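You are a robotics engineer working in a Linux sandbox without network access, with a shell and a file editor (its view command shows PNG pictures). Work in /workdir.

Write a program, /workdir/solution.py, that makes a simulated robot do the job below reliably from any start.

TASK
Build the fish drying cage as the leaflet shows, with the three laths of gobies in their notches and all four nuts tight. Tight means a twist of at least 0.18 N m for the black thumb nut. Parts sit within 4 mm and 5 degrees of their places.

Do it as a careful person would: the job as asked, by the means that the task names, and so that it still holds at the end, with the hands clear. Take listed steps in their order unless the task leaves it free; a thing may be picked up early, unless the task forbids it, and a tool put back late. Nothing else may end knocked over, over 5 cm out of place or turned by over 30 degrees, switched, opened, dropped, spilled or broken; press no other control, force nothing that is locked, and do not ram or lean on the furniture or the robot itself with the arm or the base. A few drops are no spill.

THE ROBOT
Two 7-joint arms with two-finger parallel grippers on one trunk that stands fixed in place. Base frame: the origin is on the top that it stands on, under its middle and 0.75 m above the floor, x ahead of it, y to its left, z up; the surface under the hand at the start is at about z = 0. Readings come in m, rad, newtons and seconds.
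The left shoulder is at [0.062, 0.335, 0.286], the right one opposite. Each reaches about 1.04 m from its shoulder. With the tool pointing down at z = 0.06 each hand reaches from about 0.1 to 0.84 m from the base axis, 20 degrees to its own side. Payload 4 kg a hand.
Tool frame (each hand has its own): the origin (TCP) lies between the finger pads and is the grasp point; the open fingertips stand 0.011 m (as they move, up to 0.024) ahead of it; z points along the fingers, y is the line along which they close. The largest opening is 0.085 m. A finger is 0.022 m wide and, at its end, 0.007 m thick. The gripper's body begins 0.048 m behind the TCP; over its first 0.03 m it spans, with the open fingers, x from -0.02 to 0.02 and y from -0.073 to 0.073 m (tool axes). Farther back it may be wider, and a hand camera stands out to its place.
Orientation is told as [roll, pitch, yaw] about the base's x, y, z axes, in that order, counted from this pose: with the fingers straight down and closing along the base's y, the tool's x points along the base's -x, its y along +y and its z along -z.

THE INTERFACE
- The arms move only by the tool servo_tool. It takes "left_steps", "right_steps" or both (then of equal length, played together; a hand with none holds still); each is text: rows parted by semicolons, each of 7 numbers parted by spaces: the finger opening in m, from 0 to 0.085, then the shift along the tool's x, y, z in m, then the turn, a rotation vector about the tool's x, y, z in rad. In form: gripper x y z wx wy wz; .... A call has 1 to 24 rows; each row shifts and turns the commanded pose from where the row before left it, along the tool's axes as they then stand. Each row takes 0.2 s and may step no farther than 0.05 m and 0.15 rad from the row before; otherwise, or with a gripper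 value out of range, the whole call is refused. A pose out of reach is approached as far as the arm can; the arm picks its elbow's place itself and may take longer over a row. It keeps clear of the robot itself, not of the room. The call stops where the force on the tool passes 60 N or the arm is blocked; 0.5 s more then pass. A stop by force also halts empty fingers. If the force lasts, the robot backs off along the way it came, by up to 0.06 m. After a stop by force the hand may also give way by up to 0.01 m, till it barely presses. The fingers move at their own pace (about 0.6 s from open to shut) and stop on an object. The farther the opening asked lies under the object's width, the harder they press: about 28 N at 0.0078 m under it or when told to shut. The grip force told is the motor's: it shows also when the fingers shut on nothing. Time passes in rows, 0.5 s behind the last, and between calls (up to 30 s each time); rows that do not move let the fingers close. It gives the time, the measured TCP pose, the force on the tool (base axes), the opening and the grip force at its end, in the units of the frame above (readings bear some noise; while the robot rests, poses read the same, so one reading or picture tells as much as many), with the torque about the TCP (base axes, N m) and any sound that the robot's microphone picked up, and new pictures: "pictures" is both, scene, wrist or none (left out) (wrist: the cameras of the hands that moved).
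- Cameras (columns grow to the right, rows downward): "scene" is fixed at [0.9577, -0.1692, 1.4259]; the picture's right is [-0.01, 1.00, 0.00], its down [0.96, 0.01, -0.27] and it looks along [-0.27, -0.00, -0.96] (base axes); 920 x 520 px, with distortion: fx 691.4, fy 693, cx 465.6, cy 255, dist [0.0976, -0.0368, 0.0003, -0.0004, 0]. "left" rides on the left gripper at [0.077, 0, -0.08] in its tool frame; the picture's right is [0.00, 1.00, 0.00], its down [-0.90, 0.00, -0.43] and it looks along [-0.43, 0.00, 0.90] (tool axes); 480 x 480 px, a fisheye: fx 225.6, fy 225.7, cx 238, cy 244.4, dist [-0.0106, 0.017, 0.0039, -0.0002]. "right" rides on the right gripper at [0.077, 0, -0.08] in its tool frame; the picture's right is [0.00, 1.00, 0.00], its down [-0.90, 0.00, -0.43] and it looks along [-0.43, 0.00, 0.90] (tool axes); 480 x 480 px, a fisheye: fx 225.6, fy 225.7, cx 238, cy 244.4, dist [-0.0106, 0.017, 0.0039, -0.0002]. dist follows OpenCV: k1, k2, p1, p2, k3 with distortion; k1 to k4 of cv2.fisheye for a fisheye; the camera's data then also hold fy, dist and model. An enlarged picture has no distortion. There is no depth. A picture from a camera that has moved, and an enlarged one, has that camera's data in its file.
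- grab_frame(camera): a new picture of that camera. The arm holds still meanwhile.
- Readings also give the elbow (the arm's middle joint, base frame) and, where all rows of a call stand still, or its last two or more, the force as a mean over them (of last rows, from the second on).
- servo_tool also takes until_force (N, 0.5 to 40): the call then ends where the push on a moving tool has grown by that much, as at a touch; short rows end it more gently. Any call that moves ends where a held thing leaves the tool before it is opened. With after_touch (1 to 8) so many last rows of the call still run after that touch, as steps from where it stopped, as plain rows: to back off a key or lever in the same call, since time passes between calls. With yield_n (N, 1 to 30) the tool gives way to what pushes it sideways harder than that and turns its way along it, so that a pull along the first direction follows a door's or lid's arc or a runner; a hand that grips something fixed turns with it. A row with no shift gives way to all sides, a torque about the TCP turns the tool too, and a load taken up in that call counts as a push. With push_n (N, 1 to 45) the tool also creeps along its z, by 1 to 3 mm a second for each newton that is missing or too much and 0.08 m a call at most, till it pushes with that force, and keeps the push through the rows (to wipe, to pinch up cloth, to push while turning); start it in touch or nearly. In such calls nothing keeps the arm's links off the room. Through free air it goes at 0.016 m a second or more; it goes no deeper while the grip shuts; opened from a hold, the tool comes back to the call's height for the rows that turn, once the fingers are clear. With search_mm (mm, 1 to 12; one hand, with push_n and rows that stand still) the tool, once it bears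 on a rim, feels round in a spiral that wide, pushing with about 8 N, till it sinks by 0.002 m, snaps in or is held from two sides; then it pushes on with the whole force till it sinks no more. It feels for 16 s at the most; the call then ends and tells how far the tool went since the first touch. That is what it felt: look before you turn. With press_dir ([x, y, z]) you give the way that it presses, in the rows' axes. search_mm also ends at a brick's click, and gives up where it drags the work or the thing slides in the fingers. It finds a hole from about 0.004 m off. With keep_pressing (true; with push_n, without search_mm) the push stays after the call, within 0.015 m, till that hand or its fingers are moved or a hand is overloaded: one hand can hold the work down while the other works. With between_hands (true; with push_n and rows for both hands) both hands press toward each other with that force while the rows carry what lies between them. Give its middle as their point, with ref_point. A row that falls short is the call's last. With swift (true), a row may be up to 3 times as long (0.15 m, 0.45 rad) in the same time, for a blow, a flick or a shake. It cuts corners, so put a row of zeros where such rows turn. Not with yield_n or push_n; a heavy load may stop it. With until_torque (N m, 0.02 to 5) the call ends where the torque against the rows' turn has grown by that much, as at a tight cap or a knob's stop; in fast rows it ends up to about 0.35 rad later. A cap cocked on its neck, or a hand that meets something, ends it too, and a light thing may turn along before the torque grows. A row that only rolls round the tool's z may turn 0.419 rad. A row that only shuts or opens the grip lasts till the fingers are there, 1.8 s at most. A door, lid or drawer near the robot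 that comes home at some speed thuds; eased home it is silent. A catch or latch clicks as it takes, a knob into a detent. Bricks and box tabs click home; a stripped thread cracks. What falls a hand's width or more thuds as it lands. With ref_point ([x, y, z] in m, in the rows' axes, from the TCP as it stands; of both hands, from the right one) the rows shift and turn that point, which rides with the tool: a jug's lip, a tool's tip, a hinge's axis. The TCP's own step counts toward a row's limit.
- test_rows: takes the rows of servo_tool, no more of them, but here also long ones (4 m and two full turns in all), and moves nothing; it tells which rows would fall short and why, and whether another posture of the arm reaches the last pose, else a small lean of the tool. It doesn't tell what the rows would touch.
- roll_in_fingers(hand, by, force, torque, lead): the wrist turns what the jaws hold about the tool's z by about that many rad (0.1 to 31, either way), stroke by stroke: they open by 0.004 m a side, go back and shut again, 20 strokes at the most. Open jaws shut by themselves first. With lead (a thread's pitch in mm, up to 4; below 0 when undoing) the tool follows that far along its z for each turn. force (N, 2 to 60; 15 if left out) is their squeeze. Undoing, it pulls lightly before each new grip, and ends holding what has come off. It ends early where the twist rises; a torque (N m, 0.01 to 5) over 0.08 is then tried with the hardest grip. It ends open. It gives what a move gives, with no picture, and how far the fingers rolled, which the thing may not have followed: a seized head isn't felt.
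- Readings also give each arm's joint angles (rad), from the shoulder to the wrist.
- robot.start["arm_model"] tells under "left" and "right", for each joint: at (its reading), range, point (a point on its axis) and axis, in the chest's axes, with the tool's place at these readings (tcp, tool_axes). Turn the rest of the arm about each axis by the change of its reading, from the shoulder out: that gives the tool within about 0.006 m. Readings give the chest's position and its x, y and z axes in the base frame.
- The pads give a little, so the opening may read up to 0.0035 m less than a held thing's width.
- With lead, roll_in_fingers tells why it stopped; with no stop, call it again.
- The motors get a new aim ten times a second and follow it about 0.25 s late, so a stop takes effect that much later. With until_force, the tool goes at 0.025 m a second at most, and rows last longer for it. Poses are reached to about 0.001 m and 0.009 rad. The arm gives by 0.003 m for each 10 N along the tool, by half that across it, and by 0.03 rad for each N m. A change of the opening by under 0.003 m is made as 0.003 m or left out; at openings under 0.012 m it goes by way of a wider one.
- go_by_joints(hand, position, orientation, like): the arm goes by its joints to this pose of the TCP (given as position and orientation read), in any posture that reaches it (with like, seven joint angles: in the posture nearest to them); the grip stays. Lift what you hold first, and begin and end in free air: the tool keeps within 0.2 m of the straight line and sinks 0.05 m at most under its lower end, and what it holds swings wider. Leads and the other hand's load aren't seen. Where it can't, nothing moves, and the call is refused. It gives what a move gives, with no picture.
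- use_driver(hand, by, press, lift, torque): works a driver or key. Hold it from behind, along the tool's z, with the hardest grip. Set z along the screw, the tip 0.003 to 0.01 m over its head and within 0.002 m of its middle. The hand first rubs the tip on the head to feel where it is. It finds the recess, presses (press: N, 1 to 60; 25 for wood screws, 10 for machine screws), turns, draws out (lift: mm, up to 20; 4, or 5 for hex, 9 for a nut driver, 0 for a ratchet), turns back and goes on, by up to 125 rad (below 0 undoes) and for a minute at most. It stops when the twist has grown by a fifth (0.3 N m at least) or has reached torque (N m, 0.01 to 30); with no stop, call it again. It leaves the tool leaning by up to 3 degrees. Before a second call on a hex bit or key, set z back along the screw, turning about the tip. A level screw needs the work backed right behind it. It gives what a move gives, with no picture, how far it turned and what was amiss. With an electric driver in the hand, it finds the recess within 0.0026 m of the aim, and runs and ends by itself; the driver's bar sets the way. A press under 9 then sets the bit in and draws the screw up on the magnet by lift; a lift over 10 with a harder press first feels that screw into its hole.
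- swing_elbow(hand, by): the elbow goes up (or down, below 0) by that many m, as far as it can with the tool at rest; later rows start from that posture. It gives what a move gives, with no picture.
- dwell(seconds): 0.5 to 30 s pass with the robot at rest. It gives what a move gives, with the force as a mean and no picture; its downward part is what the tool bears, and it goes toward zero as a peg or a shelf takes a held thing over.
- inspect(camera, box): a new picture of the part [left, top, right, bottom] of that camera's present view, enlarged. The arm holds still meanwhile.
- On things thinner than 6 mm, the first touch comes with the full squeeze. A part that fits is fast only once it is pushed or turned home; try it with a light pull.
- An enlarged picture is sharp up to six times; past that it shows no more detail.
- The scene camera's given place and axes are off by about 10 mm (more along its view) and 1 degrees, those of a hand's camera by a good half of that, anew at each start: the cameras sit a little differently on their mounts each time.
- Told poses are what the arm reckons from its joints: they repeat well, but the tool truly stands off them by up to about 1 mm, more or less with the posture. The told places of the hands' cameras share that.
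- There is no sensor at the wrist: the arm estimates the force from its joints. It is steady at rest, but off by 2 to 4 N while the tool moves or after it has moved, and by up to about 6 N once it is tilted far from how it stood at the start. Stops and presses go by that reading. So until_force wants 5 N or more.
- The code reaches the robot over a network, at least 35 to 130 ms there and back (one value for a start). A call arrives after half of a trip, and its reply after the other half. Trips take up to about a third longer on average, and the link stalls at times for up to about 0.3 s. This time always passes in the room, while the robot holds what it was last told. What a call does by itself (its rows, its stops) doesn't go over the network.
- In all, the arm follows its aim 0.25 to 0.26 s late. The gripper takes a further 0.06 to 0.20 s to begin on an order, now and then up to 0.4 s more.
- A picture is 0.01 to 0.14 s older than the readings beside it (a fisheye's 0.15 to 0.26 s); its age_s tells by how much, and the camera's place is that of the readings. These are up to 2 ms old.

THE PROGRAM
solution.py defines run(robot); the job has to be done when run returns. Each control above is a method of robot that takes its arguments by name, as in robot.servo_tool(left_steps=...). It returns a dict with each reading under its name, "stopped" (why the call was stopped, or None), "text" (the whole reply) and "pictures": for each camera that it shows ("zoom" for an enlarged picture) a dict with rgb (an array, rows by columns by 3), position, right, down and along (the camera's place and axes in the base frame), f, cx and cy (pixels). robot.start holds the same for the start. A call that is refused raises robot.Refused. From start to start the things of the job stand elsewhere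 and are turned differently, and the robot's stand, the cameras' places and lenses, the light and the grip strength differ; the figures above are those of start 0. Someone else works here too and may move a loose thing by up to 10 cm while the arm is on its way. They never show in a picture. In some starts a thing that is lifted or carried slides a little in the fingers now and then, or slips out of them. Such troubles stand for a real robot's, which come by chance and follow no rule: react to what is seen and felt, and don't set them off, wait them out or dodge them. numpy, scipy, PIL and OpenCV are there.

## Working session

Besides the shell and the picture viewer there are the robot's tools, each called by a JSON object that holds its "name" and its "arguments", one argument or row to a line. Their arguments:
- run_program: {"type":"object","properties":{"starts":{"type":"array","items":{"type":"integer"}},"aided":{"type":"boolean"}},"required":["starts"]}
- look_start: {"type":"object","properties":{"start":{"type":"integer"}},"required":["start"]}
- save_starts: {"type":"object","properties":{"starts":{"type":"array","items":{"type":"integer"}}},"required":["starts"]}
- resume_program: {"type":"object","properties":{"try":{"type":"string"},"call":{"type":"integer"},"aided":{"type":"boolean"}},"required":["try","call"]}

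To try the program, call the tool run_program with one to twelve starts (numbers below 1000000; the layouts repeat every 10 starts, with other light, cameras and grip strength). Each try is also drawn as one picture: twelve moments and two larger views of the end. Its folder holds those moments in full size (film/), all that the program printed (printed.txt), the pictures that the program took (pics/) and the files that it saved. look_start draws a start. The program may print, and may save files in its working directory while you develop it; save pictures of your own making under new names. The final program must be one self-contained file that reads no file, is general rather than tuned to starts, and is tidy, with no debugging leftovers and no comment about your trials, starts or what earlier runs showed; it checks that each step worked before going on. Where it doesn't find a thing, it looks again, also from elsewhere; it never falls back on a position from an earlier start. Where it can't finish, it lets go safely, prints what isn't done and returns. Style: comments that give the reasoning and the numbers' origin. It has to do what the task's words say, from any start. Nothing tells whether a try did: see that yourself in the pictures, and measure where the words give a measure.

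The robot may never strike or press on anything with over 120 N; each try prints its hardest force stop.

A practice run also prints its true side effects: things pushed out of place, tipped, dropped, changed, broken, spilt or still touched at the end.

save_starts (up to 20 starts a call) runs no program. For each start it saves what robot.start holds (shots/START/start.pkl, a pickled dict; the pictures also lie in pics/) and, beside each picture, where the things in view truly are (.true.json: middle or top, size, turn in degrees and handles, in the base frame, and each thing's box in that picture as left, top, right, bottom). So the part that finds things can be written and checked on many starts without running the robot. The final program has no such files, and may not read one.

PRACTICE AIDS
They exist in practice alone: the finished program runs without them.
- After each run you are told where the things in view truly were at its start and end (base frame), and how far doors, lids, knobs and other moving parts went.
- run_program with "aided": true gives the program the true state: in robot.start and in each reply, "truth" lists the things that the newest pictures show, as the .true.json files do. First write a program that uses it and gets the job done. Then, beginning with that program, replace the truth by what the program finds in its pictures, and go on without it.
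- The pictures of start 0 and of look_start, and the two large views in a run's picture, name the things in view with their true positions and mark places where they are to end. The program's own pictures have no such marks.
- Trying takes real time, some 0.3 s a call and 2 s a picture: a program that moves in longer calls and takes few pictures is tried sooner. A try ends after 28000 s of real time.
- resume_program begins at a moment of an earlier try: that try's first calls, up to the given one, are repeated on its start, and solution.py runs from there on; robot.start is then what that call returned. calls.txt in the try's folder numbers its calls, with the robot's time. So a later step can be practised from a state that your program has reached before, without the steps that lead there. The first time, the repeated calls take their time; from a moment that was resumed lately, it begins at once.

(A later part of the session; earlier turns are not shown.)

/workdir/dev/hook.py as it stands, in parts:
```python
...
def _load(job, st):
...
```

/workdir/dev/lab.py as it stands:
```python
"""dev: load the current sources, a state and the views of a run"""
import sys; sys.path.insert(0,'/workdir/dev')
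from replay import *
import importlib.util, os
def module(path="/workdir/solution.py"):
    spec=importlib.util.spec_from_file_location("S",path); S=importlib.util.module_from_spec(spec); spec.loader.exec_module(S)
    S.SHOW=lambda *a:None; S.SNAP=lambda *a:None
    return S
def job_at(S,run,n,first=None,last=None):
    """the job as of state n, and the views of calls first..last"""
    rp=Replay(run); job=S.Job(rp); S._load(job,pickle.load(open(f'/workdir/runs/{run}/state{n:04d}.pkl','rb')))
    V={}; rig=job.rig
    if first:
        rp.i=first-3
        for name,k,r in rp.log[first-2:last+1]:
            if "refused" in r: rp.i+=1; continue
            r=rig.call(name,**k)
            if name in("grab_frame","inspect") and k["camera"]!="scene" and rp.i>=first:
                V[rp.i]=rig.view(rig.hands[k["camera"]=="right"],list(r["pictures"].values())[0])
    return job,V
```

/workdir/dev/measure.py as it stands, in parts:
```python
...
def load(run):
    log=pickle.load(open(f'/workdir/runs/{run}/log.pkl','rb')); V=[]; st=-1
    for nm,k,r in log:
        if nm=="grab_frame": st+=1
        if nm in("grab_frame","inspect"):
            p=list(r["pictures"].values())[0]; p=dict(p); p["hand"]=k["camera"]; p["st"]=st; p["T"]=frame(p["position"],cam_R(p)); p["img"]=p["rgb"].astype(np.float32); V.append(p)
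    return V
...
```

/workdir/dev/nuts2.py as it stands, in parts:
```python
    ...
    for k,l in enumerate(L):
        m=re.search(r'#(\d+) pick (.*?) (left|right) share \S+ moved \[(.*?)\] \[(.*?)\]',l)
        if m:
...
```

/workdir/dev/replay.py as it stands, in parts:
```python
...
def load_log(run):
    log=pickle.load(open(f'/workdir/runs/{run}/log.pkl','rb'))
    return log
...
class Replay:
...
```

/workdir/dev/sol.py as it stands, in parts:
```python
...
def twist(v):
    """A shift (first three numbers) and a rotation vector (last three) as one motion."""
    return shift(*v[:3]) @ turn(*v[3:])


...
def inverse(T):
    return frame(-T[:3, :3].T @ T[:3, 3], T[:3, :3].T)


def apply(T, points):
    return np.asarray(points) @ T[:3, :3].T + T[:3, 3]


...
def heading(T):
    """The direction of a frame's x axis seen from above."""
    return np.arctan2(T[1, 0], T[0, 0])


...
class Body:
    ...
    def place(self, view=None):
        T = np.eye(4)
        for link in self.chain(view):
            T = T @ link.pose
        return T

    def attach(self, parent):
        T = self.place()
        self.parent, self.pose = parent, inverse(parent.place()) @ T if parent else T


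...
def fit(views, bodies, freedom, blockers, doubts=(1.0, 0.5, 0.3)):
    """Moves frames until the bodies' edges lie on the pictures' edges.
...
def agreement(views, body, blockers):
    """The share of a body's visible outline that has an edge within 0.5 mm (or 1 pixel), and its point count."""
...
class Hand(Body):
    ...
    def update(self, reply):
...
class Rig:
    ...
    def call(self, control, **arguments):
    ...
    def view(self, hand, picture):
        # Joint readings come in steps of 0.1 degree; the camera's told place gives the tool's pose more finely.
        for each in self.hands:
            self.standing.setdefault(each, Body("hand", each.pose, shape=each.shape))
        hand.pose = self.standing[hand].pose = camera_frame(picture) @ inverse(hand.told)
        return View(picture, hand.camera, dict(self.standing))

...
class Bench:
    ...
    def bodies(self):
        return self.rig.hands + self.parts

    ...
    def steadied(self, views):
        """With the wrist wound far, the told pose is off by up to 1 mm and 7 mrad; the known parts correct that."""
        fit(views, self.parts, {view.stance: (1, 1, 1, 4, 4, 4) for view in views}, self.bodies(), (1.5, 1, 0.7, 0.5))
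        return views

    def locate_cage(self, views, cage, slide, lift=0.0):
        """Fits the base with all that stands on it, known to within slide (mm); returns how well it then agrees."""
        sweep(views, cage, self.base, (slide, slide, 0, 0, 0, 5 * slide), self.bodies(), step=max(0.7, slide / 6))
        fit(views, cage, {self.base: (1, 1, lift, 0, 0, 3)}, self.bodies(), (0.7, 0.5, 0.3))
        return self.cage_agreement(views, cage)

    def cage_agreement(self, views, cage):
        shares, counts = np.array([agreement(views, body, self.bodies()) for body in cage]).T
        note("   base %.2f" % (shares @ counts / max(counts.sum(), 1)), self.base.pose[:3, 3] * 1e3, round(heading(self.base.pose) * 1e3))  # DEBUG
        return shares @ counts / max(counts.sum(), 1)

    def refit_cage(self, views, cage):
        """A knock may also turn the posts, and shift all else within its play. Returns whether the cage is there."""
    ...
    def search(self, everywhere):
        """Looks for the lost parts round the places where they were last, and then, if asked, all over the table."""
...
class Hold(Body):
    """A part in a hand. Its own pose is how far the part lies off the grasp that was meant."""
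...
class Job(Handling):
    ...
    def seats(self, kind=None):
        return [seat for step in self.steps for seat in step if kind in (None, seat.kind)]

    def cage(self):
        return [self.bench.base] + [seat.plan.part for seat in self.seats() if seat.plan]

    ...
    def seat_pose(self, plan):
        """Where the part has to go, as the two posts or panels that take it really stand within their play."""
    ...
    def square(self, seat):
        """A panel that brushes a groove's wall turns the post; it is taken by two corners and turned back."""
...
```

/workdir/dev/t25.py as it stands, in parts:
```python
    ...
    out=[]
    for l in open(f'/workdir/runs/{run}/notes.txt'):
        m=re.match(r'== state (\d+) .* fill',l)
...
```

```bash
cd /workdir && grep -v -E "refit|cands|fits|there|miss|roll|elbow" runs/032_start106/notes.txt | cut -c1-200 | sed -n 1,150p
```

```text
== state 431 t 553.1 fill
plan [('right', array([ 76.7, -22.8, 136.5, -69.3, -69.3, -69.3]), np.float64(32.70000000000001)), ('left', array([ -4.8,   0. , 124.7, 179.1,  -0. ,  18. ]), 6.0)]
#10 pick long panel right share 0.93 moved [-0.5  0.3 -1.2 -0.   1.5  0.2] [ 507.3 -230.4   39.6]
   felt [ 0.7 -0.6  7.3  1.4 -4.2 -6. ] [ 0.3 -3.1  2.4]
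   opening 32.9 23.8 [ 0.7 -2.6  1.9]
#19    held share 0.90 [-0.8  0.  -3.   0.   4.2  0. ] -> [-0.4  0.4 -2.9 -2.1  3.5  3.9]
#30 meeting shares [np.float64(0.97)]
#30    hold [-0.6  0.  -2.3 -1.3 -4.6  4.4]
#33    taker share 0.95 [-2.2 -0.2 -2.6 -3.5 -1.7 16.5]
   opening 5.9 22.4 [-1.5  0.1  0.2]
#40    held share 0.96 [-0.1  0.   0.6  0.   0.1  0. ] -> [ 0.7 -0.2  0.5  9.7  0.2  4.3]
#50 far share 0.98 [ 0.9 -0.3 -0.7 11.7  1.6  3.2] [-0.9  0.6 -0.5]
   base 0.78 [473.3  24.7  27.9] 1573
   base 0.78 [473.3  24.7  27.9] 1573
#57    peck False [-0.8  0.3 -7.6  3.5 -2.4  1.1] [-0.7 -0.7 -0.3]
   home False [-0.2 -0.   0.6  4.4  2.6  1.3] [-1.1 -0.9  3.1]
== state 497 t 647.4 inspect
   base 0.67 [471.6  24.5  27.1] 1575
#74    placed long panel share 0.92 [ 1.2 -0.4  0.3  0.5 -6.5 -0. ]
== state 504 t 652.2 fill
plan 
#81 pick lath left share 0.95 moved [ 0.4 -0.3 -0.2 -3.3  2.9 -1. ] [584.9 310.6 114.7]
   opening 8.1 24.5 [-0.1 -0.2 -1.4]
#88    held share 1.00 [0.9 0.  0.5 0.  3.  0. ] -> [-0.  -0.1  0.5  0.7  3.1  2.5]
#92 far share 1.00 [ 0.  -0.1  0.7  2.1  3.2  2.7] [ 0.4  0.3 -1.1]
   base 0.61 [471.   24.4  27.1] 1575
   base 0.59 [471.1  24.3  27.1] 1576
#101    peck False [-0.   0.5 -7.9  1.7 -0.7 -4.1] [ 0.8  0.1 -1.6]
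   call 102 servo_tool STOP stopped in row 5 (left hand): touch | t: 692.4
   home True [-0.3  0.3  5.1  0.7 -4.7 -6.1] [-0.3 -0.6 -1.4]
== state 535 t 695.1 inspect
   base 0.69 [471.9  23.6  26.2] 1570
#112    placed lath share 0.96 [ 1.1  0.3  1.4 16.5 -7.4 -3.9]
== state 542 t 699.8 fill
plan 
#119 pick lath left share 0.96 moved [-0.4 -0.3  0.5 -3.8 -1.4  0.5] [630.1 310.3 115. ]
   opening 8.1 23.2 [-0.5  1.  -1.3]
#128    held share 1.00 [ 0.6  0.   1.   0.  -3.4  0. ] -> [ 0.  -0.1  1.   0.7 -3.3  1.8]
#132 far share 0.99 [ 0.  -0.1  0.8  2.1 -3.1  2.6] [-0.1  1.2 -0.9]
   base 0.70 [471.5  23.9  26.2] 1571
   base 0.69 [471.7  23.9  26.2] 1569
#137    peck False [-0.3  0.6 -5.7 -2.2 -4.   2.9] [1.2 0.7 3.6]
   call 138 servo_tool STOP stopped in row 5 (left hand): touch | t: 739.2
   home True [-0.5  0.6  6.1  0.7  3.   6.1] [1.5 0.2 0.4]
== state 571 t 741.9 inspect
   base 0.65 [472.   24.1  27. ] 1569
#148    placed lath share 0.96 [  0.6   1.3   5.1  14.9 -65.9   5.4]
SETBACK #148 the lath does not sit
== state 580 t 752.0 recover
   base 0.72 [472.   24.1  27. ] 1569
   base 0.82 [472.3  24.3  27. ] 1569
== state 598 t 777.0 fill
plan 
#177 pick lath left share 0.97 moved [-0.2 -0.1  0.4  3.4 -2.3 -0.3] [471.6 -32.2 156.5]
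   opening 8.1 23.3 [-0.9  0.7  0.6]
#184    held share 0.99 [ 0.9  0.   0.4  0.  -6.4  0. ] -> [ 1.5  0.   0.4 -0.2 -6.4  4. ]
#188 far share 0.87 [ 1.6 -0.1  0.5  1.3 -6.3  3.9] [ 0.2 -1.1 -2.1]
   base 0.80 [472.6  24.2  27. ] 1574
   base 0.80 [472.6  24.3  27. ] 1574
#195    peck False [-0.3 -0.4 -8.  -4.5  0.9 -2.6] [-1.1  0.6  1.7]
   call 196 servo_tool STOP stopped in row 5 (left hand): touch | t: 836.5
   home True [-0.8 -0.3  4.5 -3.4 -2.1 -4.6] [-0.6  0.7  0.2]
== state 629 t 839.2 inspect
   base 0.79 [472.7  24.3  27.7] 1572
#206    placed lath share 0.97 [  2.4   0.8   3.9  18.9 -60.4  -7.1]
SETBACK #206 the lath does not sit
== state 638 t 849.6 recover
   base 0.81 [472.7  24.3  27.7] 1572
   base 0.84 [472.5  24.4  27.7] 1572
== state 656 t 874.2 fill
plan 
#233 pick lath left share 0.96 moved [-0.3 -0.1  0.3  3.2 -0.8  0.6] [470.6  78.6 155.8]
   opening 8.1 23.5 [-0.5  0.6  0.8]
#240    held share 1.00 [ 0.2  0.  -0.1  0.  -4.2  0. ] -> [ 0.  -0.1 -0.1  0.7 -4.2  0.1]
#244 far share 0.99 [ 0.1 -0.1 -0.2  2.1 -4.   0.8] [ 0.3  0.5 -0.8]
   base 0.84 [472.5  24.3  27.7] 1572
   base 0.85 [472.5  24.4  27.7] 1572
#249    peck False [-0.6  0.  -8.6  1.8  0.1  0.1] [ 0.4 -1.2  0.4]
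   home False [-1.2 -0.2  0.5  2.8 -2.9  0.1] [-1.1  0.5  5.1]
== state 683 t 928.6 inspect
   base 0.83 [472.6  24.3  27.7] 1572
#260    placed lath share 0.93 [ 0.3  1.3 -0.  20.8  5.2 -1. ]
== state 690 t 933.3 fill
plan 
#267 pick lath left share 0.96 moved [-0.7  0.2  0.7 -3.  -1.4  0.6] [675.  310.4 114.9]
   opening 8.1 23.4 [-0.4  0.7 -0.2]
#274    held share 0.99 [ 0.6  0.   0.6  0.  -2.2  0. ] -> [ 0.  -0.   0.6  0.7 -2.2  2.5]
#278 far share 1.00 [ 0.   0.  10.3  2.4 -2.   2.6] [ 0.2 -0.3 -1.4]
   base 0.83 [472.5  24.7  27.7] 1570
   base 0.86 [472.5  24.7  27.7] 1570
#287    peck False [-0.4 -0.1 -8.1 -4.6 -3.9  0.7] [ 0.   1.1 -1.4]
   home False [-0.4 -0.2 -0.4 -2.6  5.1  2.7] [-0.6  1.   3.4]
== state 721 t 978.0 inspect
   base 0.86 [472.4  24.5  27.6] 1570
#298    placed lath share 0.97 [ 1.2  1.2  0.1 21.7  7.9  2.3]
== state 728 t 982.7 square
   base 0.89 [472.7  24.4  27.7] 1575
#306    placed post share 0.96 [ 0.7  0.4  0.1  0.9 -1.7 55.7]
   base 0.88 [472.8  24.9  27.7] 1575
   opening 34.1 23.4 [-1.2  0.5  1.2]
== state 749 t 1012.3 square
   base 0.91 [472.6  24.5  27.5] 1575
#327    placed post share 0.96 [ 0.6  0.2 -0.   0.1 -1.  -0.9]
== state 757 t 1017.6 square
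   base 0.87 [473.   25.2  27.9] 1568
#335    placed post share 0.93 [  0.5   0.4  -0.1   3.1  -2.  -40.8]
== state 765 t 1029.0 square
   base 0.88 [472.4  24.9  28.2] 1568
#344    placed post share 0.95 [-0.6  0.4  0.2 -1.3 -1.2  4. ]
== state 774 t 1043.3 square
   base 0.89 [472.5  24.2  27.8] 1572
#353    placed post share 0.97 [  0.7   0.4   0.2   1.1   0.5 -63.9]
   base 0.85 [472.5  24.   27.8] 1571
   opening 34.1 23.7 [ 0.1 -0.5  0. ]
== state 796 t 1077.4 square
   base 0.87 [472.3  24.1  27.6] 1572
#374    placed post share 0.96 [0.7 0.5 0.5 1.2 0.6 0.6]
== state 804 t 1082.6 fill
plan 
   base 0.88 [472.8  25.2  27.6] 1572
#393 pick roof left share 0.97 moved [-0.  -0.6  0.6  2.9 -3.1 -1.2] [460.1 310.4   8.6]
   opening 16.1 23.8 [-0.2  0.2  0.7]
#401    held share 0.97 [-0.2  0.  -0.1  0.  -3.9  0. ] -> [-0.3 -0.  -0.  -2.  -4.3  0.9]
#406 far share 0.97 [-0.3 -0.1  0.  -2.4 -4.3  0.6] [-1.1  1.  -2.7]
#412    peck False [ 0.9 -0.4 -7.9 -0.7  0.6  3. ] [ 0.3 -1.3 -2.8]
   call 413 servo_tool STOP stopped in row 7 (left hand): touch | t: 1128.6
   home True [ 0.3 -0.5  1.   1.3  0.6  3. ] [ 1.   0.  -2.4]
== state 846 t 1131.3 inspect
   base 0.94 [473.1  25.1  28.6] 1574
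#425    placed roof share 0.97 [-0.  -0.1  0.   0.1 -1.   1.1]
== state 855 t 1136.2 fill
plan 
#431 pick nut left share 0.82 moved [-0.3 -0.7  0.9  0.3  1.2  0. ] [669.6 129.6   8. ]
   opening 27.9 23.7 [-0.9  0.6  0.1]
#438    held share 0.78 [-0.9  0.   0.5  0.  -6.3  0. ] -> [-0.4 -0.   0.5 -0.  -6.3  0. ]
#442 far share 0.83 [-0.5  0.1  0.7  0.1 -6.6  0. ] [ 0.4  0.6 -2.3]
   base 0.91 [472.6  24.9  28.6] 1575
   base 0.88 [472.7  24.9  28.6] 1574
#447    peck False [-0.4  0.  -7.1  1.  -5.  -1.8] [ 0.1  1.2 -0.2]
   sunk -7.365223719225863
== state 885 t 1359.3 inspect
   base 0.84 [471.9  25.6  28.8] 1581
#461    placed nut share 0.86 [ 0.2  0.2  0.5  0.   0.  -0. ]
== state 891 t 1363.9 fill
plan 
#468 pick nut right share 0.81 moved [-0.4 -0.5  1.3  0.8  1.  -0. ] [669.6 -80.3   8.3]
   opening 26.7 24.1 [ 1.6 -0.9  1.6]
#475    held share 0.74 [-0.4  0.   1.2  0.  -4.2  0. ] -> [-0.3  0.1  1.2 -0.1 -4.3 -0. ]
#479 far share 0.86 [-0.5  0.2  1.3 -0.1 -4.6  0. ] [ 1.9 -0.8 -1.9]
   base 0.65 [472.   25.1  28.8] 1575
```

```bash
cd /workdir && for d in runs/020_* runs/019_* runs/018_*; do [ -f $d/notes.txt ] && echo "$(basename $d): $(grep SETBACK $d/notes.txt | sed 's/SETBACK #[0-9]* //; s/stopped in row.*left the tool.*/left/' | cut -c1-40 | tr '\n' ';') | $(grep -B8 'placed lath' $d/notes.txt | grep home | sed 's/.*home //' | awk '{gsub(/[\[\]]/," "); printf "%s:%s,%s,%s ", substr($1,1,1),$2,$3,$4}')"; done
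```

```text
020_start24: the nut is not where it was; | T:0.5,-0.7,2.4 T:-1.3,0.9,2.7 F:-0.1,0.2,-0.1 
020_start28:  | F:0.,0.7,-0.3 F:-0.4,1.1,-0.1 F:1.4,-0.2,-0.2 
020_start31:  | F:0.4,0.6,-0.6 T:0.9,0.9,0.6 T:1.,1.,0.9 
020_start32:  | T:-0.4,-0.7,1.3 F:-1.5,0.4,0.7 F:-1.5,-0.1,0.3 
020_start40: the lath does not sit; | T:-0.1,0.8,6.9 F:-0.1,-0.7,-0.6 T:-0.4,0.4,7.1 F:-0.7,0.4,-1.4 
020_start49:  | F:0.8,0.5,-0.7 T:0.7,-0.8,0.1 F:0.7,0.7,-0.8 
020_start52: the short panel slipped out of the right; | T:-1.6,0.3,0.7 F:-0.7,1.,1. F:-1.1,0.,1. 
020_start63:  | T:0.6,0.1,7. F:0.3,0.2,0.4 F:0.2,0.3,-0.1 
020_start64:  | T:0.5,0.4,-0.6 F:1.,0.1,0.3 F:0.3,0.7,-0.9 
020_start81:  | F:-1.,0.6,0.1 T:-1.8,1.2,0.3 F:-1.,0.2,0.3 
020_start90: the lath slipped out of the left hand; | F:0.1,-0.2,0.3 T:-0.2,-0.8,2.6 F:0.3,-0.8,0.1 
020_start99: the nut slipped out of the right hand;no hand can bring a nut to its place;no hand can bring a nut to its place;no hand can bring a nut to its place;no hand can bring a nut to its place;no hand can bring a nut to its place;no hand can bring a nut to its place;no hand can bring a nut to its place; | F:-0.3,-0.4,-0.3 T:1.1,-0.3,0.5 F:1.,-0.5,-1. 
019_start84: forced drop of the post;forced drop of the lath;a lath is not to be seen;a lath is not to be seen;a lath is not to be seen;a lath is not to be seen;a lath is not to be seen;a lath is not to be seen; | F:-0.4,-0.2,0.1 T:-0.3,0.4,-0.2 
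019_start85: forced drop of the short panel;no hand can bring a short panel to its p;no hand can bring a short panel to its p;no hand can bring a short panel to its p;no hand can bring a short panel to its p;no hand can bring a short panel to its p;no hand can bring a short panel to its p; | 
019_start86: forced drop of the long panel;forced drop of the nut; | F:-0.,-0.9,-0.3 T:-0.6,-0.5,1.3 F:0.4,-0.6,0.6 
019_start88: forced drop of the short panel;forced drop of the lath;a lath is not to be seen;a lath is not to be seen;a lath is not to be seen;a lath is not to be seen;a lath is not to be seen;a lath is not to be seen;a lath is not to be seen; | F:0.3,0.2,0.8 T:1.5,-0.5,0.7 
019_start89: forced drop of the lath;a lath is not to be seen;a lath is not to be seen;a lath is not to be seen;a lath is not to be seen;a lath is not to be seen;a lath is not to be seen; | F:-0.8,-0.,0.6 F:1.,0.5,0.2 
019_start90: forced drop of the post;the long panel slipped out of the right ;the fingers did not close on the long pa;the fingers did not close on the long pa;left;the fingers did not close on the long pa;the fingers did not close on the long pa;the fingers did not close on the long pa; | 
019_start91: forced drop of the short panel;no hand can bring a short panel to its p;no hand can bring a short panel to its p;no hand can bring a short panel to its p;no hand can bring a short panel to its p;no hand can bring a short panel to its p;no hand can bring a short panel to its p; | 
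019_start92: forced drop of the long panel;the lath does not sit;the lath does not sit;forced drop of the nut; | T:-0.4,1.1,5.2 T:0.5,0.7,4.7 T:-0.7,0.5,1.1 T:-0.5,0.4,0.7 T:-0.,-0.2,0.6 
019_start93: forced drop of the post;forced drop of the long panel;the fingers did not close on the long pa;the fingers did not close on the long pa;the fingers did not close on the long pa;the fingers did not close on the long pa;the fingers did not close on the long pa;the fingers did not close on the long pa; | 
019_start94: forced drop of the short panel;forced drop of the lath;the lath met something on its way down;the lath met something on its way down;the lath met something on its way down;the lath met something on its way down;the lath met something on its way down;the lath met something on its way down;the lath met something on its way down;the lath met something on its way down;the lath is caught on something; | T:0.1,-1.1,2.1 
019_start95: forced drop of the lath;no hand can bring a lath to its place;no hand can bring a lath to its place;no hand can bring a lath to its place;no hand can bring a lath to its place;no hand can bring a lath to its place;no hand can bring a lath to its place;no hand can bring a lath to its place; | T:-0.7,-0.6,3.1 F:-0.8,-1.3,-0.1 
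019_start99: forced drop of the post;the long panel slipped out of the right ;forced drop of the long panel;the fingers did not close on the long pa;the fingers did not close on the long pa;a pose is out of reach;the fingers did not close on the long pa;a pose is out of reach; | 
018_start71:  | F:-1.4,0.8,0. F:-1.3,0.7,-0. F:-1.1,0.9,0. 
018_start72:  | T:-0.2,0.,0.8 F:-1.3,-0.1,-0.1 F:0.3,-0.8,-1.7 
018_start73:  | F:-0.9,0.6,-0. F:-0.,0.3,0.1 F:-0.2,-0.5,0.6 
018_start74: the fingers met something on the way to ; | F:-0.3,0.9,0.9 F:0.3,0.8,-0.5 T:0.1,0.1,5.6 
018_start75: a pose is out of reach;a pose is out of reach;a pose is out of reach;a pose is out of reach;a pose is out of reach;a pose is out of reach;a pose is out of reach; | F:-1.,-0.2,0.5 F:-0.7,-0.3,0.8 F:1.9,0.6,0.3 
018_start76:  | T:-0.6,0.3,0.2 F:-1.3,1.,-0.2 F:-0.7,0.2,-0.2 
018_start78: the roof has been moved; | T:0.2,-1.,4.9 F:-0.4,0.8,-0. T:0.9,1.,2.8 
018_start79: the nut has been moved;a nut is not to be seen;a nut is not to be seen;a nut is not to be seen; | F:-0.5,-1.2,-1.3 T:0.5,-0.3,1.5 F:1.3,0.1,-0.9 
018_start80: the roof has been moved; | F:-0.6,1.,0.5 T:0.3,-0.2,1.2 T:0.1,-0.3,0.3 
018_start81: the base is not where it was;the long panel slipped out of the right ; | 
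018_start82: the post does not sit;go_by_joints was refused: it found no wa;the post is not where it was; | 
018_start83: a pose is out of reach;a pose is out of reach;a pose is out of reach;a pose is out of reach;a pose is out of reach;a pose is out of reach;a pose is out of reach; | F:0.,0.3,-0.6 T:0.7,0.8,0.7 F:-0.9,-0.3,-0.4 
```

```bash
cd /workdir && grep -v -E "refit|cands|fits|there|miss|roll|elbow" runs/032_start106/notes.txt | cut -c1-200 | sed -n 151,215p; ls runs/032_start106/*.jpg | sed -n 1,40p | xargs -n1 basename | tr '\n' ' '
```

```text
   base 0.70 [471.9  25.   28.8] 1576
   call 486 servo_tool STOP stopped in row 10 (right hand): touch | t: 1400.1
#486    peck True [-0.1  0.8 -4.2 -3.1 -3.6 -1.7] [-0.4 -2.3  0.2]
   sunk -2.680885232126215
   call 489 servo_tool STOP None | t: 1416.7 / the right tool went since the first touch: [-0.0009, -0.0101, -0.001]
   sunk -9.193759747709821
== state 927 t 1595.1 inspect
   base 0.28 [473.7  28.9  29. ] 1553
SETBACK #503 the base is not where it was
== state 935 t 1607.2 recover
   base 0.45 [476.2  21.   28.8] 1533
   base 0.56 [476.8  21.4  28.8] 1527
== state 952 t 1632.0 inspect
   base 0.74 [477.6  19.7  28.9] 1528
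#529    placed nut share 0.86 [-1.7 -1.3  0.3  0.   0.   0. ]
== state 959 t 1656.8 fill
plan 
#536 pick nut left share 0.86 moved [-0.6 -0.4  1.   0.2  0.1 -0. ] [669.2  60.1   7.8]
   opening 27.3 23.6 [0.1 1.4 0.3]
#543    held share 0.84 [ 0.1  0.  -0.3  0.   3.4  0. ] -> [-0.1  0.  -0.3 -0.2  3.4  0. ]
#547 far share 0.84 [-0.1  0.  -0.3 -0.4  3.1  0. ] [ 0.4  0.4 -1.1]
   base 0.68 [477.8  19.6  28.9] 1520
   base 0.70 [477.6  20.2  28.9] 1522
   call 554 servo_tool STOP stopped in row 11 (left hand): touch | t: 1694.1
#554    peck True [ 0.5  0.2 -4.9  5.4  1.4 -2.1] [-0.7  1.1  0.6]
   sunk -2.0159956247822604
   call 557 servo_tool STOP stopped in row 2 (left hand): it sank and bears again, or is held from two sides; the commanded pose is now the measured one | t: 1698.5 / the left tool went since the firs
   sunk -9.649160545713894
== state 995 t 1875.8 inspect
   base 0.69 [478.   20.6  28.8] 1530
#571    placed nut share 0.86 [-1.6 -0.8  0.7 -0.  -0.   0. ]
== state 1001 t 1883.5 fill
plan 
#578 pick nut right share 0.76 moved [-0.5 -0.6  0.9  0.4  0.7 -0. ] [669.4 -10.5   8. ]
   opening 27.3 23.5 [ 1.5 -0.8  1.4]
#585    held share 0.85 [-0.1  0.  -1.1  0.  -4.2  0. ] -> [-0.1 -0.2 -1.1 -0.1 -4.2 -0. ]
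#589 far share 0.87 [-0.4 -0.1 -0.9 -1.3 -4.5 -0. ] [ 1.  -1.5 -0.3]
   base 0.76 [478.4  20.5  28.8] 1529
   base 0.74 [478.5  20.4  28.8] 1527
   call 596 servo_tool STOP stopped in row 9 (right hand): touch | t: 1920.6
#596    peck True [ 0.   0.7 -1.5 -3.2  4.7  4.3] [-0.5 -1.   0.9]
   sunk -1.4163170398756169
   call 599 servo_tool STOP stopped in row 2 (right hand): it sank and bears again, or is held from two sides; the commanded pose is now the measured one | t: 1926.5 / the right tool went since the fi
   sunk -9.58456686488611
== state 1037 t 2110.9 inspect
   base 0.64 [477.3  20.2  28. ] 1525
#615    placed nut share 0.87 [-1.6 -1.   0.9  0.   0.   0. ]
== state 1045 t 2120.7 tighten
   base 0.83 [477.9  20.6  28. ] 1528
   opening 27.9 23.6 [-1.3 -1.6 -0.2]
   base 0.82 [477.7  20.6  28.3] 1528
#636    placed nut share 0.84 [ 0.1 -1.6  0.6  0.1  0.  -0. ]
== state 1066 t 2159.3 tighten
   base 0.80 [477.3  20.   28.3] 1526
   opening 27.3 23.5 [-2.  -2.7  3.7]
   base 0.80 [477.3  20.4  28.8] 1527
#655    placed nut share 0.87 [-1.8 -1.2  0.8  0.1  0.1  0. ]
== state 1085 t 2194.3 tighten
   base 0.69 [476.6  19.7  28.8] 1528
   opening 27.3 23.8 [-0.7 -0.6  1.4]
   base 0.74 [477.1  19.8  28.9] 1527
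#673    placed nut share 0.86 [-1.6 -1.3  0.7  0.1  0.1  0. ]
== state 1103 t 2225.6 tighten
   base 0.78 [476.9  20.4  28.9] 1525
   opening 27.3 23.8 [-0.8  1.   0.9]
v0010_pick.jpg v0019_held.jpg v0030_meet.jpg v0033_take.jpg v0040_held.jpg v0050_far.jpg v0053_hover.jpg v0074_placed.jpg v0081_pick.jpg v0088_held.jpg v0092_far.jpg v0095_hover.jpg v0112_placed.jpg v0119_pick.jpg v0128_held.jpg v0132_far.jpg v0135_hover.jpg v0148_placed.jpg v0177_pick.jpg v0184_held.jpg v0188_far.jpg v0191_hover.jpg v0206_placed.jpg v0233_pick.jpg v0240_held.jpg v0244_far.jpg v0247_hover.jpg v0260_placed.jpg v0267_pick.jpg v0274_held.jpg v0278_far.jpg v0281_hover.jpg v0298_placed.jpg v0306_placed.jpg v0327_placed.jpg v0335_placed.jpg v0344_placed.jpg v0353_placed.jpg v0374_placed.jpg v0393_pick.jpg 
```

```bash
cd /workdir/runs/032_start106 && ls pics | awk -F_ '$1>=570 && $1<=580' | grep png | tr '\n' ' '; python3 -c "
import cv2,numpy as np,glob
fs=[f for f in sorted(glob.glob('pics/*.png')) if 566<=int(f.split('/')[1].split('_')[0])<=582 or 628<=int(f.split('/')[1].split('_')[0])<=640]
fs=[f for f in fs if 'zoom' in f]; print(fs)
ims=[cv2.resize(cv2.imread(f),(480,480)) for f in fs][:8]
while len(ims)<8: ims.append(ims[0]*0)
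cv2.imwrite('/tmp/a.jpg',np.vstack([np.hstack(ims[:4]),np.hstack(ims[4:])]))"
```

```text
570_zoom.png 571_left.png 573_left.png 575_left.png ['pics/567_zoom.png', 'pics/570_zoom.png', 'pics/631_zoom.png', 'pics/636_zoom.png', 'pics/639_zoom.png']
```

View /tmp/a.jpg

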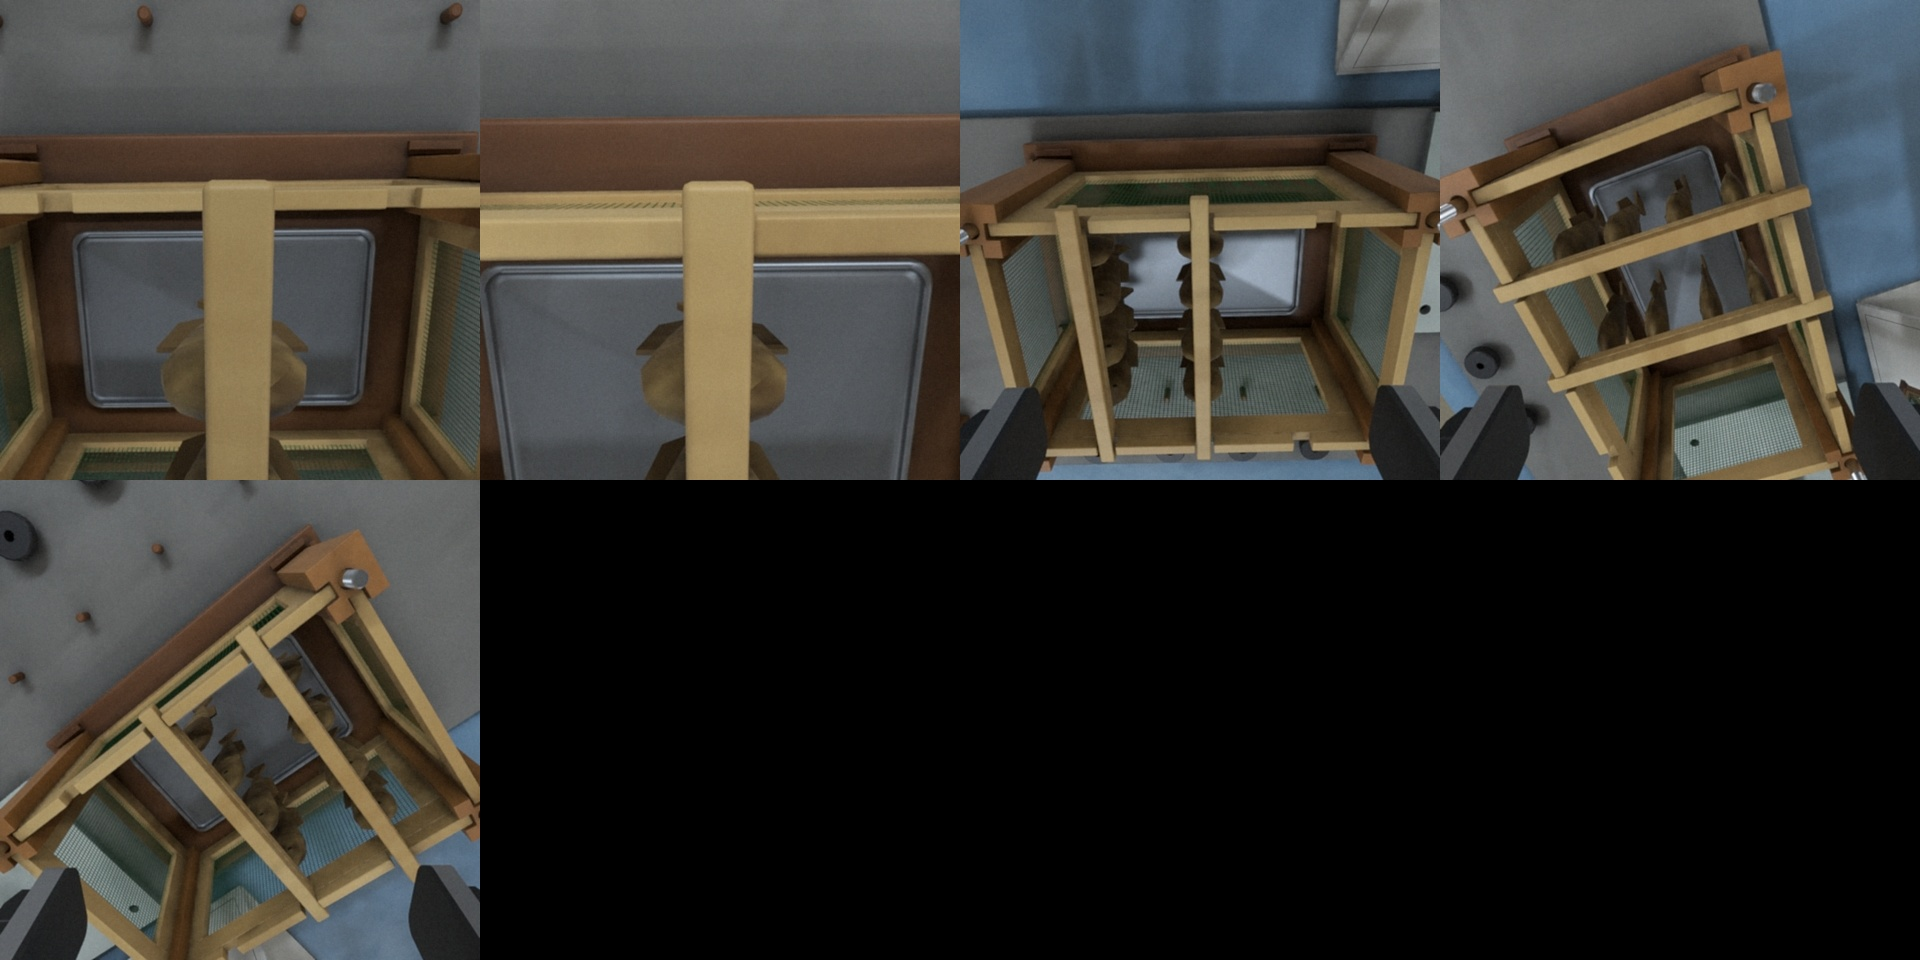

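```bash
cd /workdir && cat src/*.py dev/hook.py > dev/sol.py; cat dev/replay.py; cd dev; cat > t26.py <<'EOF'
from lab import *
S=module("/workdir/dev/sol.py"); np.set_printoptions(precision=1,suppress=True,linewidth=200)
import replay
run='032_start106'
for st,f,l in ((580,151,167),(638,209,225)):
    L=load_log(run); L0=load_log('023_start106')
    rp=Replay(run); rp.start=Replay('023_start106').start
    job=S.Job(rp); S._load(job,pickle.load(open(f'/workdir/runs/{run}/state{st:04d}.pkl','rb'))); rig=job.rig; b=job.bench; V=[]
    rp.i=f-3
    for name,k,r in rp.log[f-2:l+1]:
        r=rig.call(name,**k)
        if name in("grab_frame","inspect") and rp.i>=f: V.append(rig.view(rig.hands[k["camera"]=="right"],list(r["pictures"].values())[0]))
    lath=[p for p in b.kit if p.kind=='lath' and p.strayed][0]; lath.attach(b.base); cage=job.cage()+[lath]
    b.steadied(V); b.refit_cage(V,cage)
    for _ in range(2):
        fr={p:{'base':(1,1,1,0,0,3),'post':(1,1,0,3,3,30),'lath':(2,2,2,20,20,20)}.get(p.kind,(1,1,0.3,8,2,8)) for p in cage}; fr.update({v.stance:(.5,.5,.5,2,2,2) for v in V})
        S.fit(V,cage,fr,b.bodies(),(1,.7,.5,.3))
    print(len(V),[(p.kind[:2],round(S.agreement(V,p,b.bodies())[0],2)) for p in cage])
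    for p in cage[1:]:
        if p.kind=='lath': print(' lath ends (base frame)',[S.apply(p.pose,np.array(q)*1e-3)*1e3 for q in ((60,0,-7),(-60,0,-7),(65,0,0),(-65,0,0))])
        if p.kind=='long panel': print(' panel notches',[S.apply(p.pose,np.array((x,0,124))*1e-3)*1e3 for x in S.NOTCHES])
        if p.kind=='post': print(' post top',S.apply(p.pose,(0,0,.135))*1e3,round(np.degrees(S.heading(p.pose)),1))
EOF
python3 t26.py
```

```text
"""dev: load logs, replay them, draw overlays"""
import sys, pickle, importlib, cv2, numpy as np, glob
sys.path.insert(0,'/workdir/dev')
def load_log(run):
    log=pickle.load(open(f'/workdir/runs/{run}/log.pkl','rb'))
    return log
def unpack(r):
    r=dict(r)
    if r.get("pictures"): r["pictures"]={c:dict(p,rgb=cv2.imdecode(p["rgb"],1)) for c,p in r["pictures"].items()}
    return r
class End(BaseException): pass
class Replay:
    class Refused(Exception): pass
    def __init__(s,run,stop=None):
        s.log=load_log(run); s.start=unpack(s.log[0][2]); s.i=0; s.stop=stop
    def __getattr__(s,name):
        def g(**k):
            s.i+=1
            if s.i>=len(s.log) or (s.stop and s.i>s.stop): raise End(f"end at {s.i}")
            n,kk,r=s.log[s.i]
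            if n!=name: raise End(f"diverged at {s.i}: {name} vs {n}")
            if "refused" in r: raise s.Refused(r["refused"])
            return unpack(r)
        return g
def views_of(S,run,stop=None):
    """all views of a log, with a rig"""
    log=load_log(run); rp=Replay(run); rig=S.Rig(rp); V=[]
    for n,k,r in log[1:stop]:
        if "refused" in r: rp.i+=1; continue
        r=rig.call(n,**k)
        if n in("grab_frame","inspect") and k["camera"]!="scene":
            h=rig.hands[k["camera"]=="right"]; v=rig.view(h,list(r["pictures"].values())[0]); v.index=rp.i; V.append(v)
    return rig,V
def draw(S,view,bodies,blockers,up=1.5,label=""):
    im=cv2.resize(view.rgb.astype(np.uint8),None,fx=up,fy=up,interpolation=cv2.INTER_CUBIC)
    for c in S.contours([view],bodies,blockers):
        off,st=c.nearest_edges(0.3e-3); ok=(np.abs(off)<np.maximum(1,0.5e-3*c.scale))&(st>S.FAINT)
        for u,cr,o in zip(c.pixels,c.crease,ok):
            cv2.circle(im,tuple(int(a) for a in np.round(((u+.5)*up-.5)*16)),14,((0,255,0) if not cr else (0,200,255)) if o else (255,0,0),-1,cv2.LINE_AA,4)
    cv2.putText(im,label,(4,16),0,.5,(255,0,255),1)
    return im
def sheet(ims,out,cols=3):
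    ims=list(ims); h=max(i.shape[0] for i in ims); w=max(i.shape[1] for i in ims)
    ims=[np.pad(i,((0,h-i.shape[0]),(0,w-i.shape[1]),(0,0))) for i in ims]
    while len(ims)%cols: ims.append(ims[0]*0)
    cv2.imwrite(out,np.vstack([np.hstack(ims[i:i+cols]) for i in range(0,len(ims),cols)])[...,::-1])
9 [('ba', np.float64(0.86)), ('po', np.float64(0.76)), ('po', np.float64(0.78)), ('po', np.float64(0.75)), ('po', np.float64(0.76)), ('sh', np.float64(0.89)), ('sh', np.float64(0.85)), ('lo', np.float64(0.87)), ('lo', np.float64(0.84)), ('la', np.float64(0.92)), ('la', np.float64(0.89))]
 post top [ 99.7  64.9 135. ] -178.1
 post top [-99.9  64.5 135. ] -92.9
 post top [-100.5  -64.3  135. ] 0.1
 post top [ 99.8 -64.3 135. ] 85.6
 panel notches [array([ 55.1,  64.8, 124.1]), array([  0.1,  64.6, 124.2]), array([-54.9,  64.5, 124.2])]
 panel notches [array([-56.1, -63.9, 124. ]), array([ -1.1, -63.7, 124. ]), array([ 53.9, -63.5, 124. ])]
 lath ends (base frame) [array([ -0.9,  61.6, 117.2]), array([ -1.5, -58.4, 117.2]), array([ -0.9,  66.6, 124.2]), array([ -1.5, -63.4, 124.2])]
 lath ends (base frame) [array([-56.7,  61.3, 126.2]), array([-56.7, -58.4, 117.5]), array([-56.6,  65.8, 133.6]), array([-56.6, -63.9, 124.1])]
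9 [('ba', np.float64(0.83)), ('po', np.float64(0.78)), ('po', np.float64(0.81)), ('po', np.float64(0.74)), ('po', np.float64(0.77)), ('sh', np.float64(0.86)), ('sh', np.float64(0.85)), ('lo', np.float64(0.88)), ('lo', np.float64(0.84)), ('la', np.float64(0.93)), ('la', np.float64(0.88))]
 post top [ 99.5  64.6 135. ] -176.8
 post top [-99.9  64.7 135. ] -92.1
 post top [-100.6  -64.4  135. ] 0.4
 post top [ 99.7 -64.3 135. ] 86.3
 panel notches [array([ 54.6,  64.7, 124. ]), array([ -0.4,  64.7, 124. ]), array([-55.4,  64.7, 124.1])]
 panel notches [array([-56.2, -64.5, 124. ]), array([ -1.2, -64.3, 124. ]), array([ 53.8, -64.2, 124. ])]
 lath ends (base frame) [array([ -1.3,  61.4, 117. ]), array([ -1.6, -58.6, 117.1]), array([ -1.3,  66.4, 124. ]), array([ -1.6, -63.6, 124.1])]
 lath ends (base frame) [array([ 54.6,  62.5, 124.1]), array([ 53.8, -57.3, 117.4]), array([ 54.6,  67.1, 131.4]), array([ 53.7, -62.7, 124.2])]
```

```bash
cd /workdir && grep -n -E "== state|far share|peck|home|placed|held share" runs/020_start63/notes.txt | sed -n 44,66p | cut -c1-150; sed -n 385,420p runs/020_start63/calls.txt | awk '{printf "%s:%s ",$1,$4}'; python3 - <<'EOF'
import pickle
st=pickle.load(open('/workdir/runs/020_start63/'+sorted(f for f in __import__('os').listdir('/workdir/runs/020_start63') if f.startswith('state'))[18],'rb'))
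print([[type(v[2]) if v else None for v in s] for s in st['seats']], st['seats'][3])
EOF
```

```text
195:#342    held share 0.97 [-0.   0.   0.7  0.   0.1  0. ] -> [ 0.6 -0.1  0.6 -1.2  0.5  1.3]
198:#347 far share 0.91 [ 0.6 -0.1  0.3 -7.9  1.   1.4] [-0.1 -1.1 -1.1]
203:#354    peck False [ 0.9 -0.4 -7.8 -1.7 -4.9 -3.2] [-0.1  0.5  0. ]
207:   home False [ 0.1 -0.5 -0.5  3.3 -1.9 -3.2] [ 0.9 -2.1  5.1]
208:== state 364 t 427.8 inspect
211:#371    placed long panel share 0.94 [ 0.1 -0.1  0.   1.  -2.   1.2]
212:== state 371 t 432.5 fill
219:#386    held share 0.93 [0.4 0.  0.9 0.  0.9 0. ] -> [ 1.   0.   0.9 -6.2  0.2  0.8]
222:#391 far share 0.98 [  1.   -0.1   0.8 -12.6  -1.4   1.4] [-0.1 -1.7  0.2]
228:#398    peck True [ 0.5 -0.9  0.2 -4.1 -2.3  2.9] [1.1 0.7 1.1]
229:   home True [  0.4  -1.2 135.2  -4.1  -2.3   2.9] [1.1 0.7 1.1]
233:#410    held share 0.91 [ 0.8  0.   0.   0.  -7.2  0. ] -> [ 2.3  0.   0.  -6.5 -7.3  1.1]
236:#413 far share 1.00 [  3.   -0.1   1.8 -11.2  -8.9   1.4] [-1.3 -1.5 -0.4]
241:#418    peck True [ 0.1  0.9 -1.5  1.5 14.2  1.5] [-0.3  0.9 -1.4]
242:   home True [  0.    0.6 133.5   1.5  14.2   1.5] [-0.3  0.9 -1.4]
246:#430    held share 0.94 [-0.1  0.   0.5  0.   5.8  0. ] -> [-0.3 -0.1  0.6 -0.8  5.2  1.4]
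249:#433 far share 0.93 [-0.6 -0.1  2.4 -6.8  3.7  1. ] [-0.9 -0.5 -1. ]
254:#440    peck False [ 0.   0.9 -8.3  0.1 -0.2 -3.9] [ 0.7  0.7 -0.3]
259:   home True [ 0.3 -0.6  0.2  2.1 -0.2 -3.9] [-1.   0.5  0.5]
260:== state 450 t 552.5 inspect
263:#457    placed long panel share 0.94 [ 0.4 -0.2  0.7  0.7 -5.9 -0.9]
264:== state 457 t 557.3 fill
273:#476    held share 0.99 [ 0.4  0.  -0.2  0.   1.7  0. ] -> [-0.3 -0.  -0.2 -0.4  1.9 -0.7]
385:grab_frame 386:inspect 387:servo_tool 388:servo_tool 389:servo_tool 390:grab_frame 391:inspect 392:servo_tool 393:grab_frame 394:inspect 395:grab_frame 396:servo_tool 397:grab_frame 398:servo_tool 399:servo_tool 400:servo_tool 401:servo_tool 402:servo_tool 403:servo_tool 404:servo_tool 405:servo_tool 406:servo_tool 407:servo_tool 408:servo_tool 409:grab_frame 410:inspect 411:servo_tool 412:grab_frame 413:inspect 414:servo_tool 415:grab_frame 416:inspect 417:grab_frame 418:servo_tool 419:servo_tool 420:servo_tool [[<class 'int'>, <class 'int'>, <class 'int'>, <class 'int'>], [<class 'int'>, <class 'int'>], [<class 'int'>, <class 'int'>], [<class 'int'>, None, None], [None], [None, None, None, None]] [(0, 6, 0, array([[1., 0., 0., 0.],
       [0., 1., 0., 0.],
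       [0., 0., 1., 0.],
       [0., 0., 0., 1.]]), (True, False, False, 0)), None, None]
```

```bash
cd /workdir/dev && cat > t27.py <<'EOF'
# shadow evaluation: how well do the believed notches predict where a lath ends up?
from lab import *
import re,glob
S=module("/workdir/dev/sol.py"); np.set_printoptions(precision=1,suppress=True,linewidth=200)
MM=1e-3
def rel(T,panels):
    "lath pose T vs. two panels: along, lateral at +x end, lateral at -x end (mm)"
    out=[]
    for P in sorted(panels,key=lambda P:-S.apply(S.inverse(T),P[:3,3])[0]):
        n=S.apply(S.inverse(T)@P,np.array([(x,0,128) for x in S.NOTCHES])*MM); out.append(n[np.abs(n[:,1]).argmin()])
    return np.array([(out[0][0]+out[1][0])/2,out[0][1],out[1][1]])*1e3
PLAY={"post":(0.3,0.3,0,1,1,20),"short panel":(0.5,0.5,0,3,0,3),"long panel":(0.5,0.5,0,3,0,3),"lath":(0.7,0.5,0,5,0,3),"roof":(.5,.5,0,0,0,2)}
def measure(b,views,cage,lift,mode):
    b.locate_cage(views,cage,3,lift if mode=='A' else 0)
    if mode=='B' or mode=='C' and lift:
        S.fit(views,cage,{b.base:(1,1,lift,0,0,3),**{p:PLAY[p.kind] for p in cage[1:]}},b.bodies(),(0.7,0.5,0.3))
    return b.cage_agreement(views,cage)
def shadow(run,mode,truth):
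    notes=open(f'/workdir/runs/{run}/notes.txt').read().split('\n'); segs=[]
    for l in notes:
        m=re.match(r'== state (\d+) t \S+ (\w*)',l)
        if m: segs.append([int(m.group(1)),m.group(2),[]])
        elif segs: segs[-1][2].append(l)
    poses={}; base=None; res=[]; pend=None; zs=[]; sh=[]
    for (n,task,lines),(n2,_,_) in zip(segs,segs[1:]):
        if task not in('fill','inspect'): break
        st2=pickle.load(open(f'/workdir/runs/{run}/state{n2:04d}.pkl','rb'))
        far=[l for l in lines if 'far share' in l]; peck=[l for l in lines if 'peck' in l]
        if task=='fill' and not(far and peck): break
        f=n+1 if task=='inspect' else int(far[-1].split()[0][1:])-3
        job,V=job_at(S,run,n if task=='inspect' else n2,f,n2 if task=='inspect' else int(peck[-1].split()[0][1:])); b=job.bench
        if base is not None: b.base.pose=base
        for i,T in poses.items(): b.kit[i].pose=T
        seat=[s for s in job.seats() if s.plan and b.kit.index(s.plan.part) not in poses]
        if not seat: break
        seat=seat[0]; plan=seat.plan; part=plan.part
        if task=='inspect':
            views=list(V.values()); sh.append(measure(b,views,job.cage(),0.3,mode))
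            fr=np.array({"post": (1, 1, 0, 3, 3, 50)}.get(part.kind, (1.5, 1.5, 0, 8, 8, 15)))
            S.fit(views,[part],{part:fr},b.bodies(),(1,0.7,0.5,0.3))
            poses.update({b.kit.index(p):p.pose for p in job.cage()[1:]}); base=b.base.pose; zs.append(base[2,3]*1e3)
            if part.kind=='lath':
                if mode=='A':
                    cage=job.cage()
                    for _ in range(2): S.fit(views,cage,{p:{'base':(1,1,1,0,0,3),'post':(1,1,0,3,3,30),'lath':(2,2,0,10,0,20)}.get(p.kind,(1,1,0,8,0,8)) for p in cage},b.bodies(),(1,.7,.5,.3))
                    truth[n]=rel(part.place(),[s.plan.part.place() for s in job.seats('long panel')])
                res.append(pend-truth[n])
                if len(res)==3: break
        else:
            seat.plan=None; cage=job.cage(); h=plan.hand; h.load=S.Hold(h,part,plan.grasp)
            h.load.pose=S.twist(np.array(re.search(r'\[(.*?)\]',far[-1]).group(1).split(),float)*MM)
            nf=f+3; ks=sorted(V); v1=[V[k] for k in ks if k<=nf]; v2=v1+[V[k] for k in ks if nf+1<k<=nf+4][:len(v1)]
            measure(b,v1,cage,0,mode); sh.append(measure(b,v2,cage,0,mode))
            poses.update({b.kit.index(p):p.pose for p in cage[1:]}); base=b.base.pose
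            if part.kind=='lath':
                if mode=='A': truth['w',n]=job.seat_pose(plan)@S.twist(np.array(re.search(r'\[(.*?)\]',[l for l in lines if 'home' in l][-1]).group(1).split(),float)*MM*(1,1,0,0,0,1))
                pend=rel(truth['w',n],[s.plan.part.place() for s in job.seats('long panel')])
    return res,zs,sh
allr={m:[] for m in sys.argv[1]}
for run in sys.argv[2:]:
    truth={}
    for mode in allr:
        res,zs,sh=shadow(run,mode,truth); allr[mode]+=res
        print(run[-8:],mode,*res,'z',np.array(zs[-5:]),'sh',np.round(np.array(sh[-6:])*100).astype(int),flush=True)
for m,r in allr.items(): print(m,len(r),'rms',np.sqrt(np.mean(np.square(r),0))*10,'max',np.abs(r).max(0))
EOF
(timeout 570 python3 t27.py ABC 020_start24 020_start28 020_start31 020_start32 020_start40 020_start49 > /tmp/o1.txt 2>&1 &) ; timeout 570 python3 t27.py ABC 020_start63 020_start64 020_start81 020_start90 020_start99 ; sleep 20; cat /tmp/o1.txt
```

```text
_start63 A [-0.8 -0.3  1. ] [-1.1  0.8  0.9] [0.  0.9 0.3] z [27.8 27.8 26.8 27.1 26.8] sh [69 76 65 81 71 73]
_start63 B [-1.3 -1.1  0.8] [-0.9  0.5  0.9] [-0.5  1.4  0.6] z [28.1 28.2 27.5 27.6 27.4] sh [82 85 85 92 84 86]
_start63 C [-0.9 -0.6  0.8] [-0.8  0.5  0.9] [-0.   1.3  0.6] z [28.1 28.1 27.5 27.6 27.4] sh [77 85 82 92 79 86]
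_start64 A [-0.3  1.   0.8] [ 0.2 -0.2  0.5] [-0.6  0.   0.3] z [28.8 28.8 27.9 28.4 27.5] sh [76 75 80 84 77 77]
_start64 B [-0.8  0.4  0.4] [ 0.5 -0.5  0.4] [-1.1  0.9  0.7] z [28.3 28.4 28.2 28.3 27.6] sh [85 90 85 89 83 87]
_start64 C [0.  0.9 0.8] [ 0.4 -0.6  0. ] [-0.4  1.2  0.5] z [28.4 28.3 28.1 28.3 27.5] sh [73 90 77 89 75 87]
_start81 A [ 1.3 -0.5 -0.4] [ 2.3 -0.6 -0.3] [ 0.8 -0.5 -0.4] z [27.9 28.  27.7 27.7 27.7] sh [81 86 74 80 78 86]
_start81 B [ 1.1 -1.1 -0.7] [ 2.1 -1.2 -0.4] [ 0.6 -1.  -0.4] z [28.  28.3 27.7 27.4 27.4] sh [85 90 86 91 86 91]
_start81 C [ 1.4 -0.5 -0.6] [ 2.3 -0.6 -0.3] [ 0.8 -0.5 -0.5] z [28.  28.3 27.6 27.5 27.4] sh [84 89 82 91 83 90]
Still running in the background as job /tmp/bash_jobs.1000/41265c462a44 (pid 12021).
```

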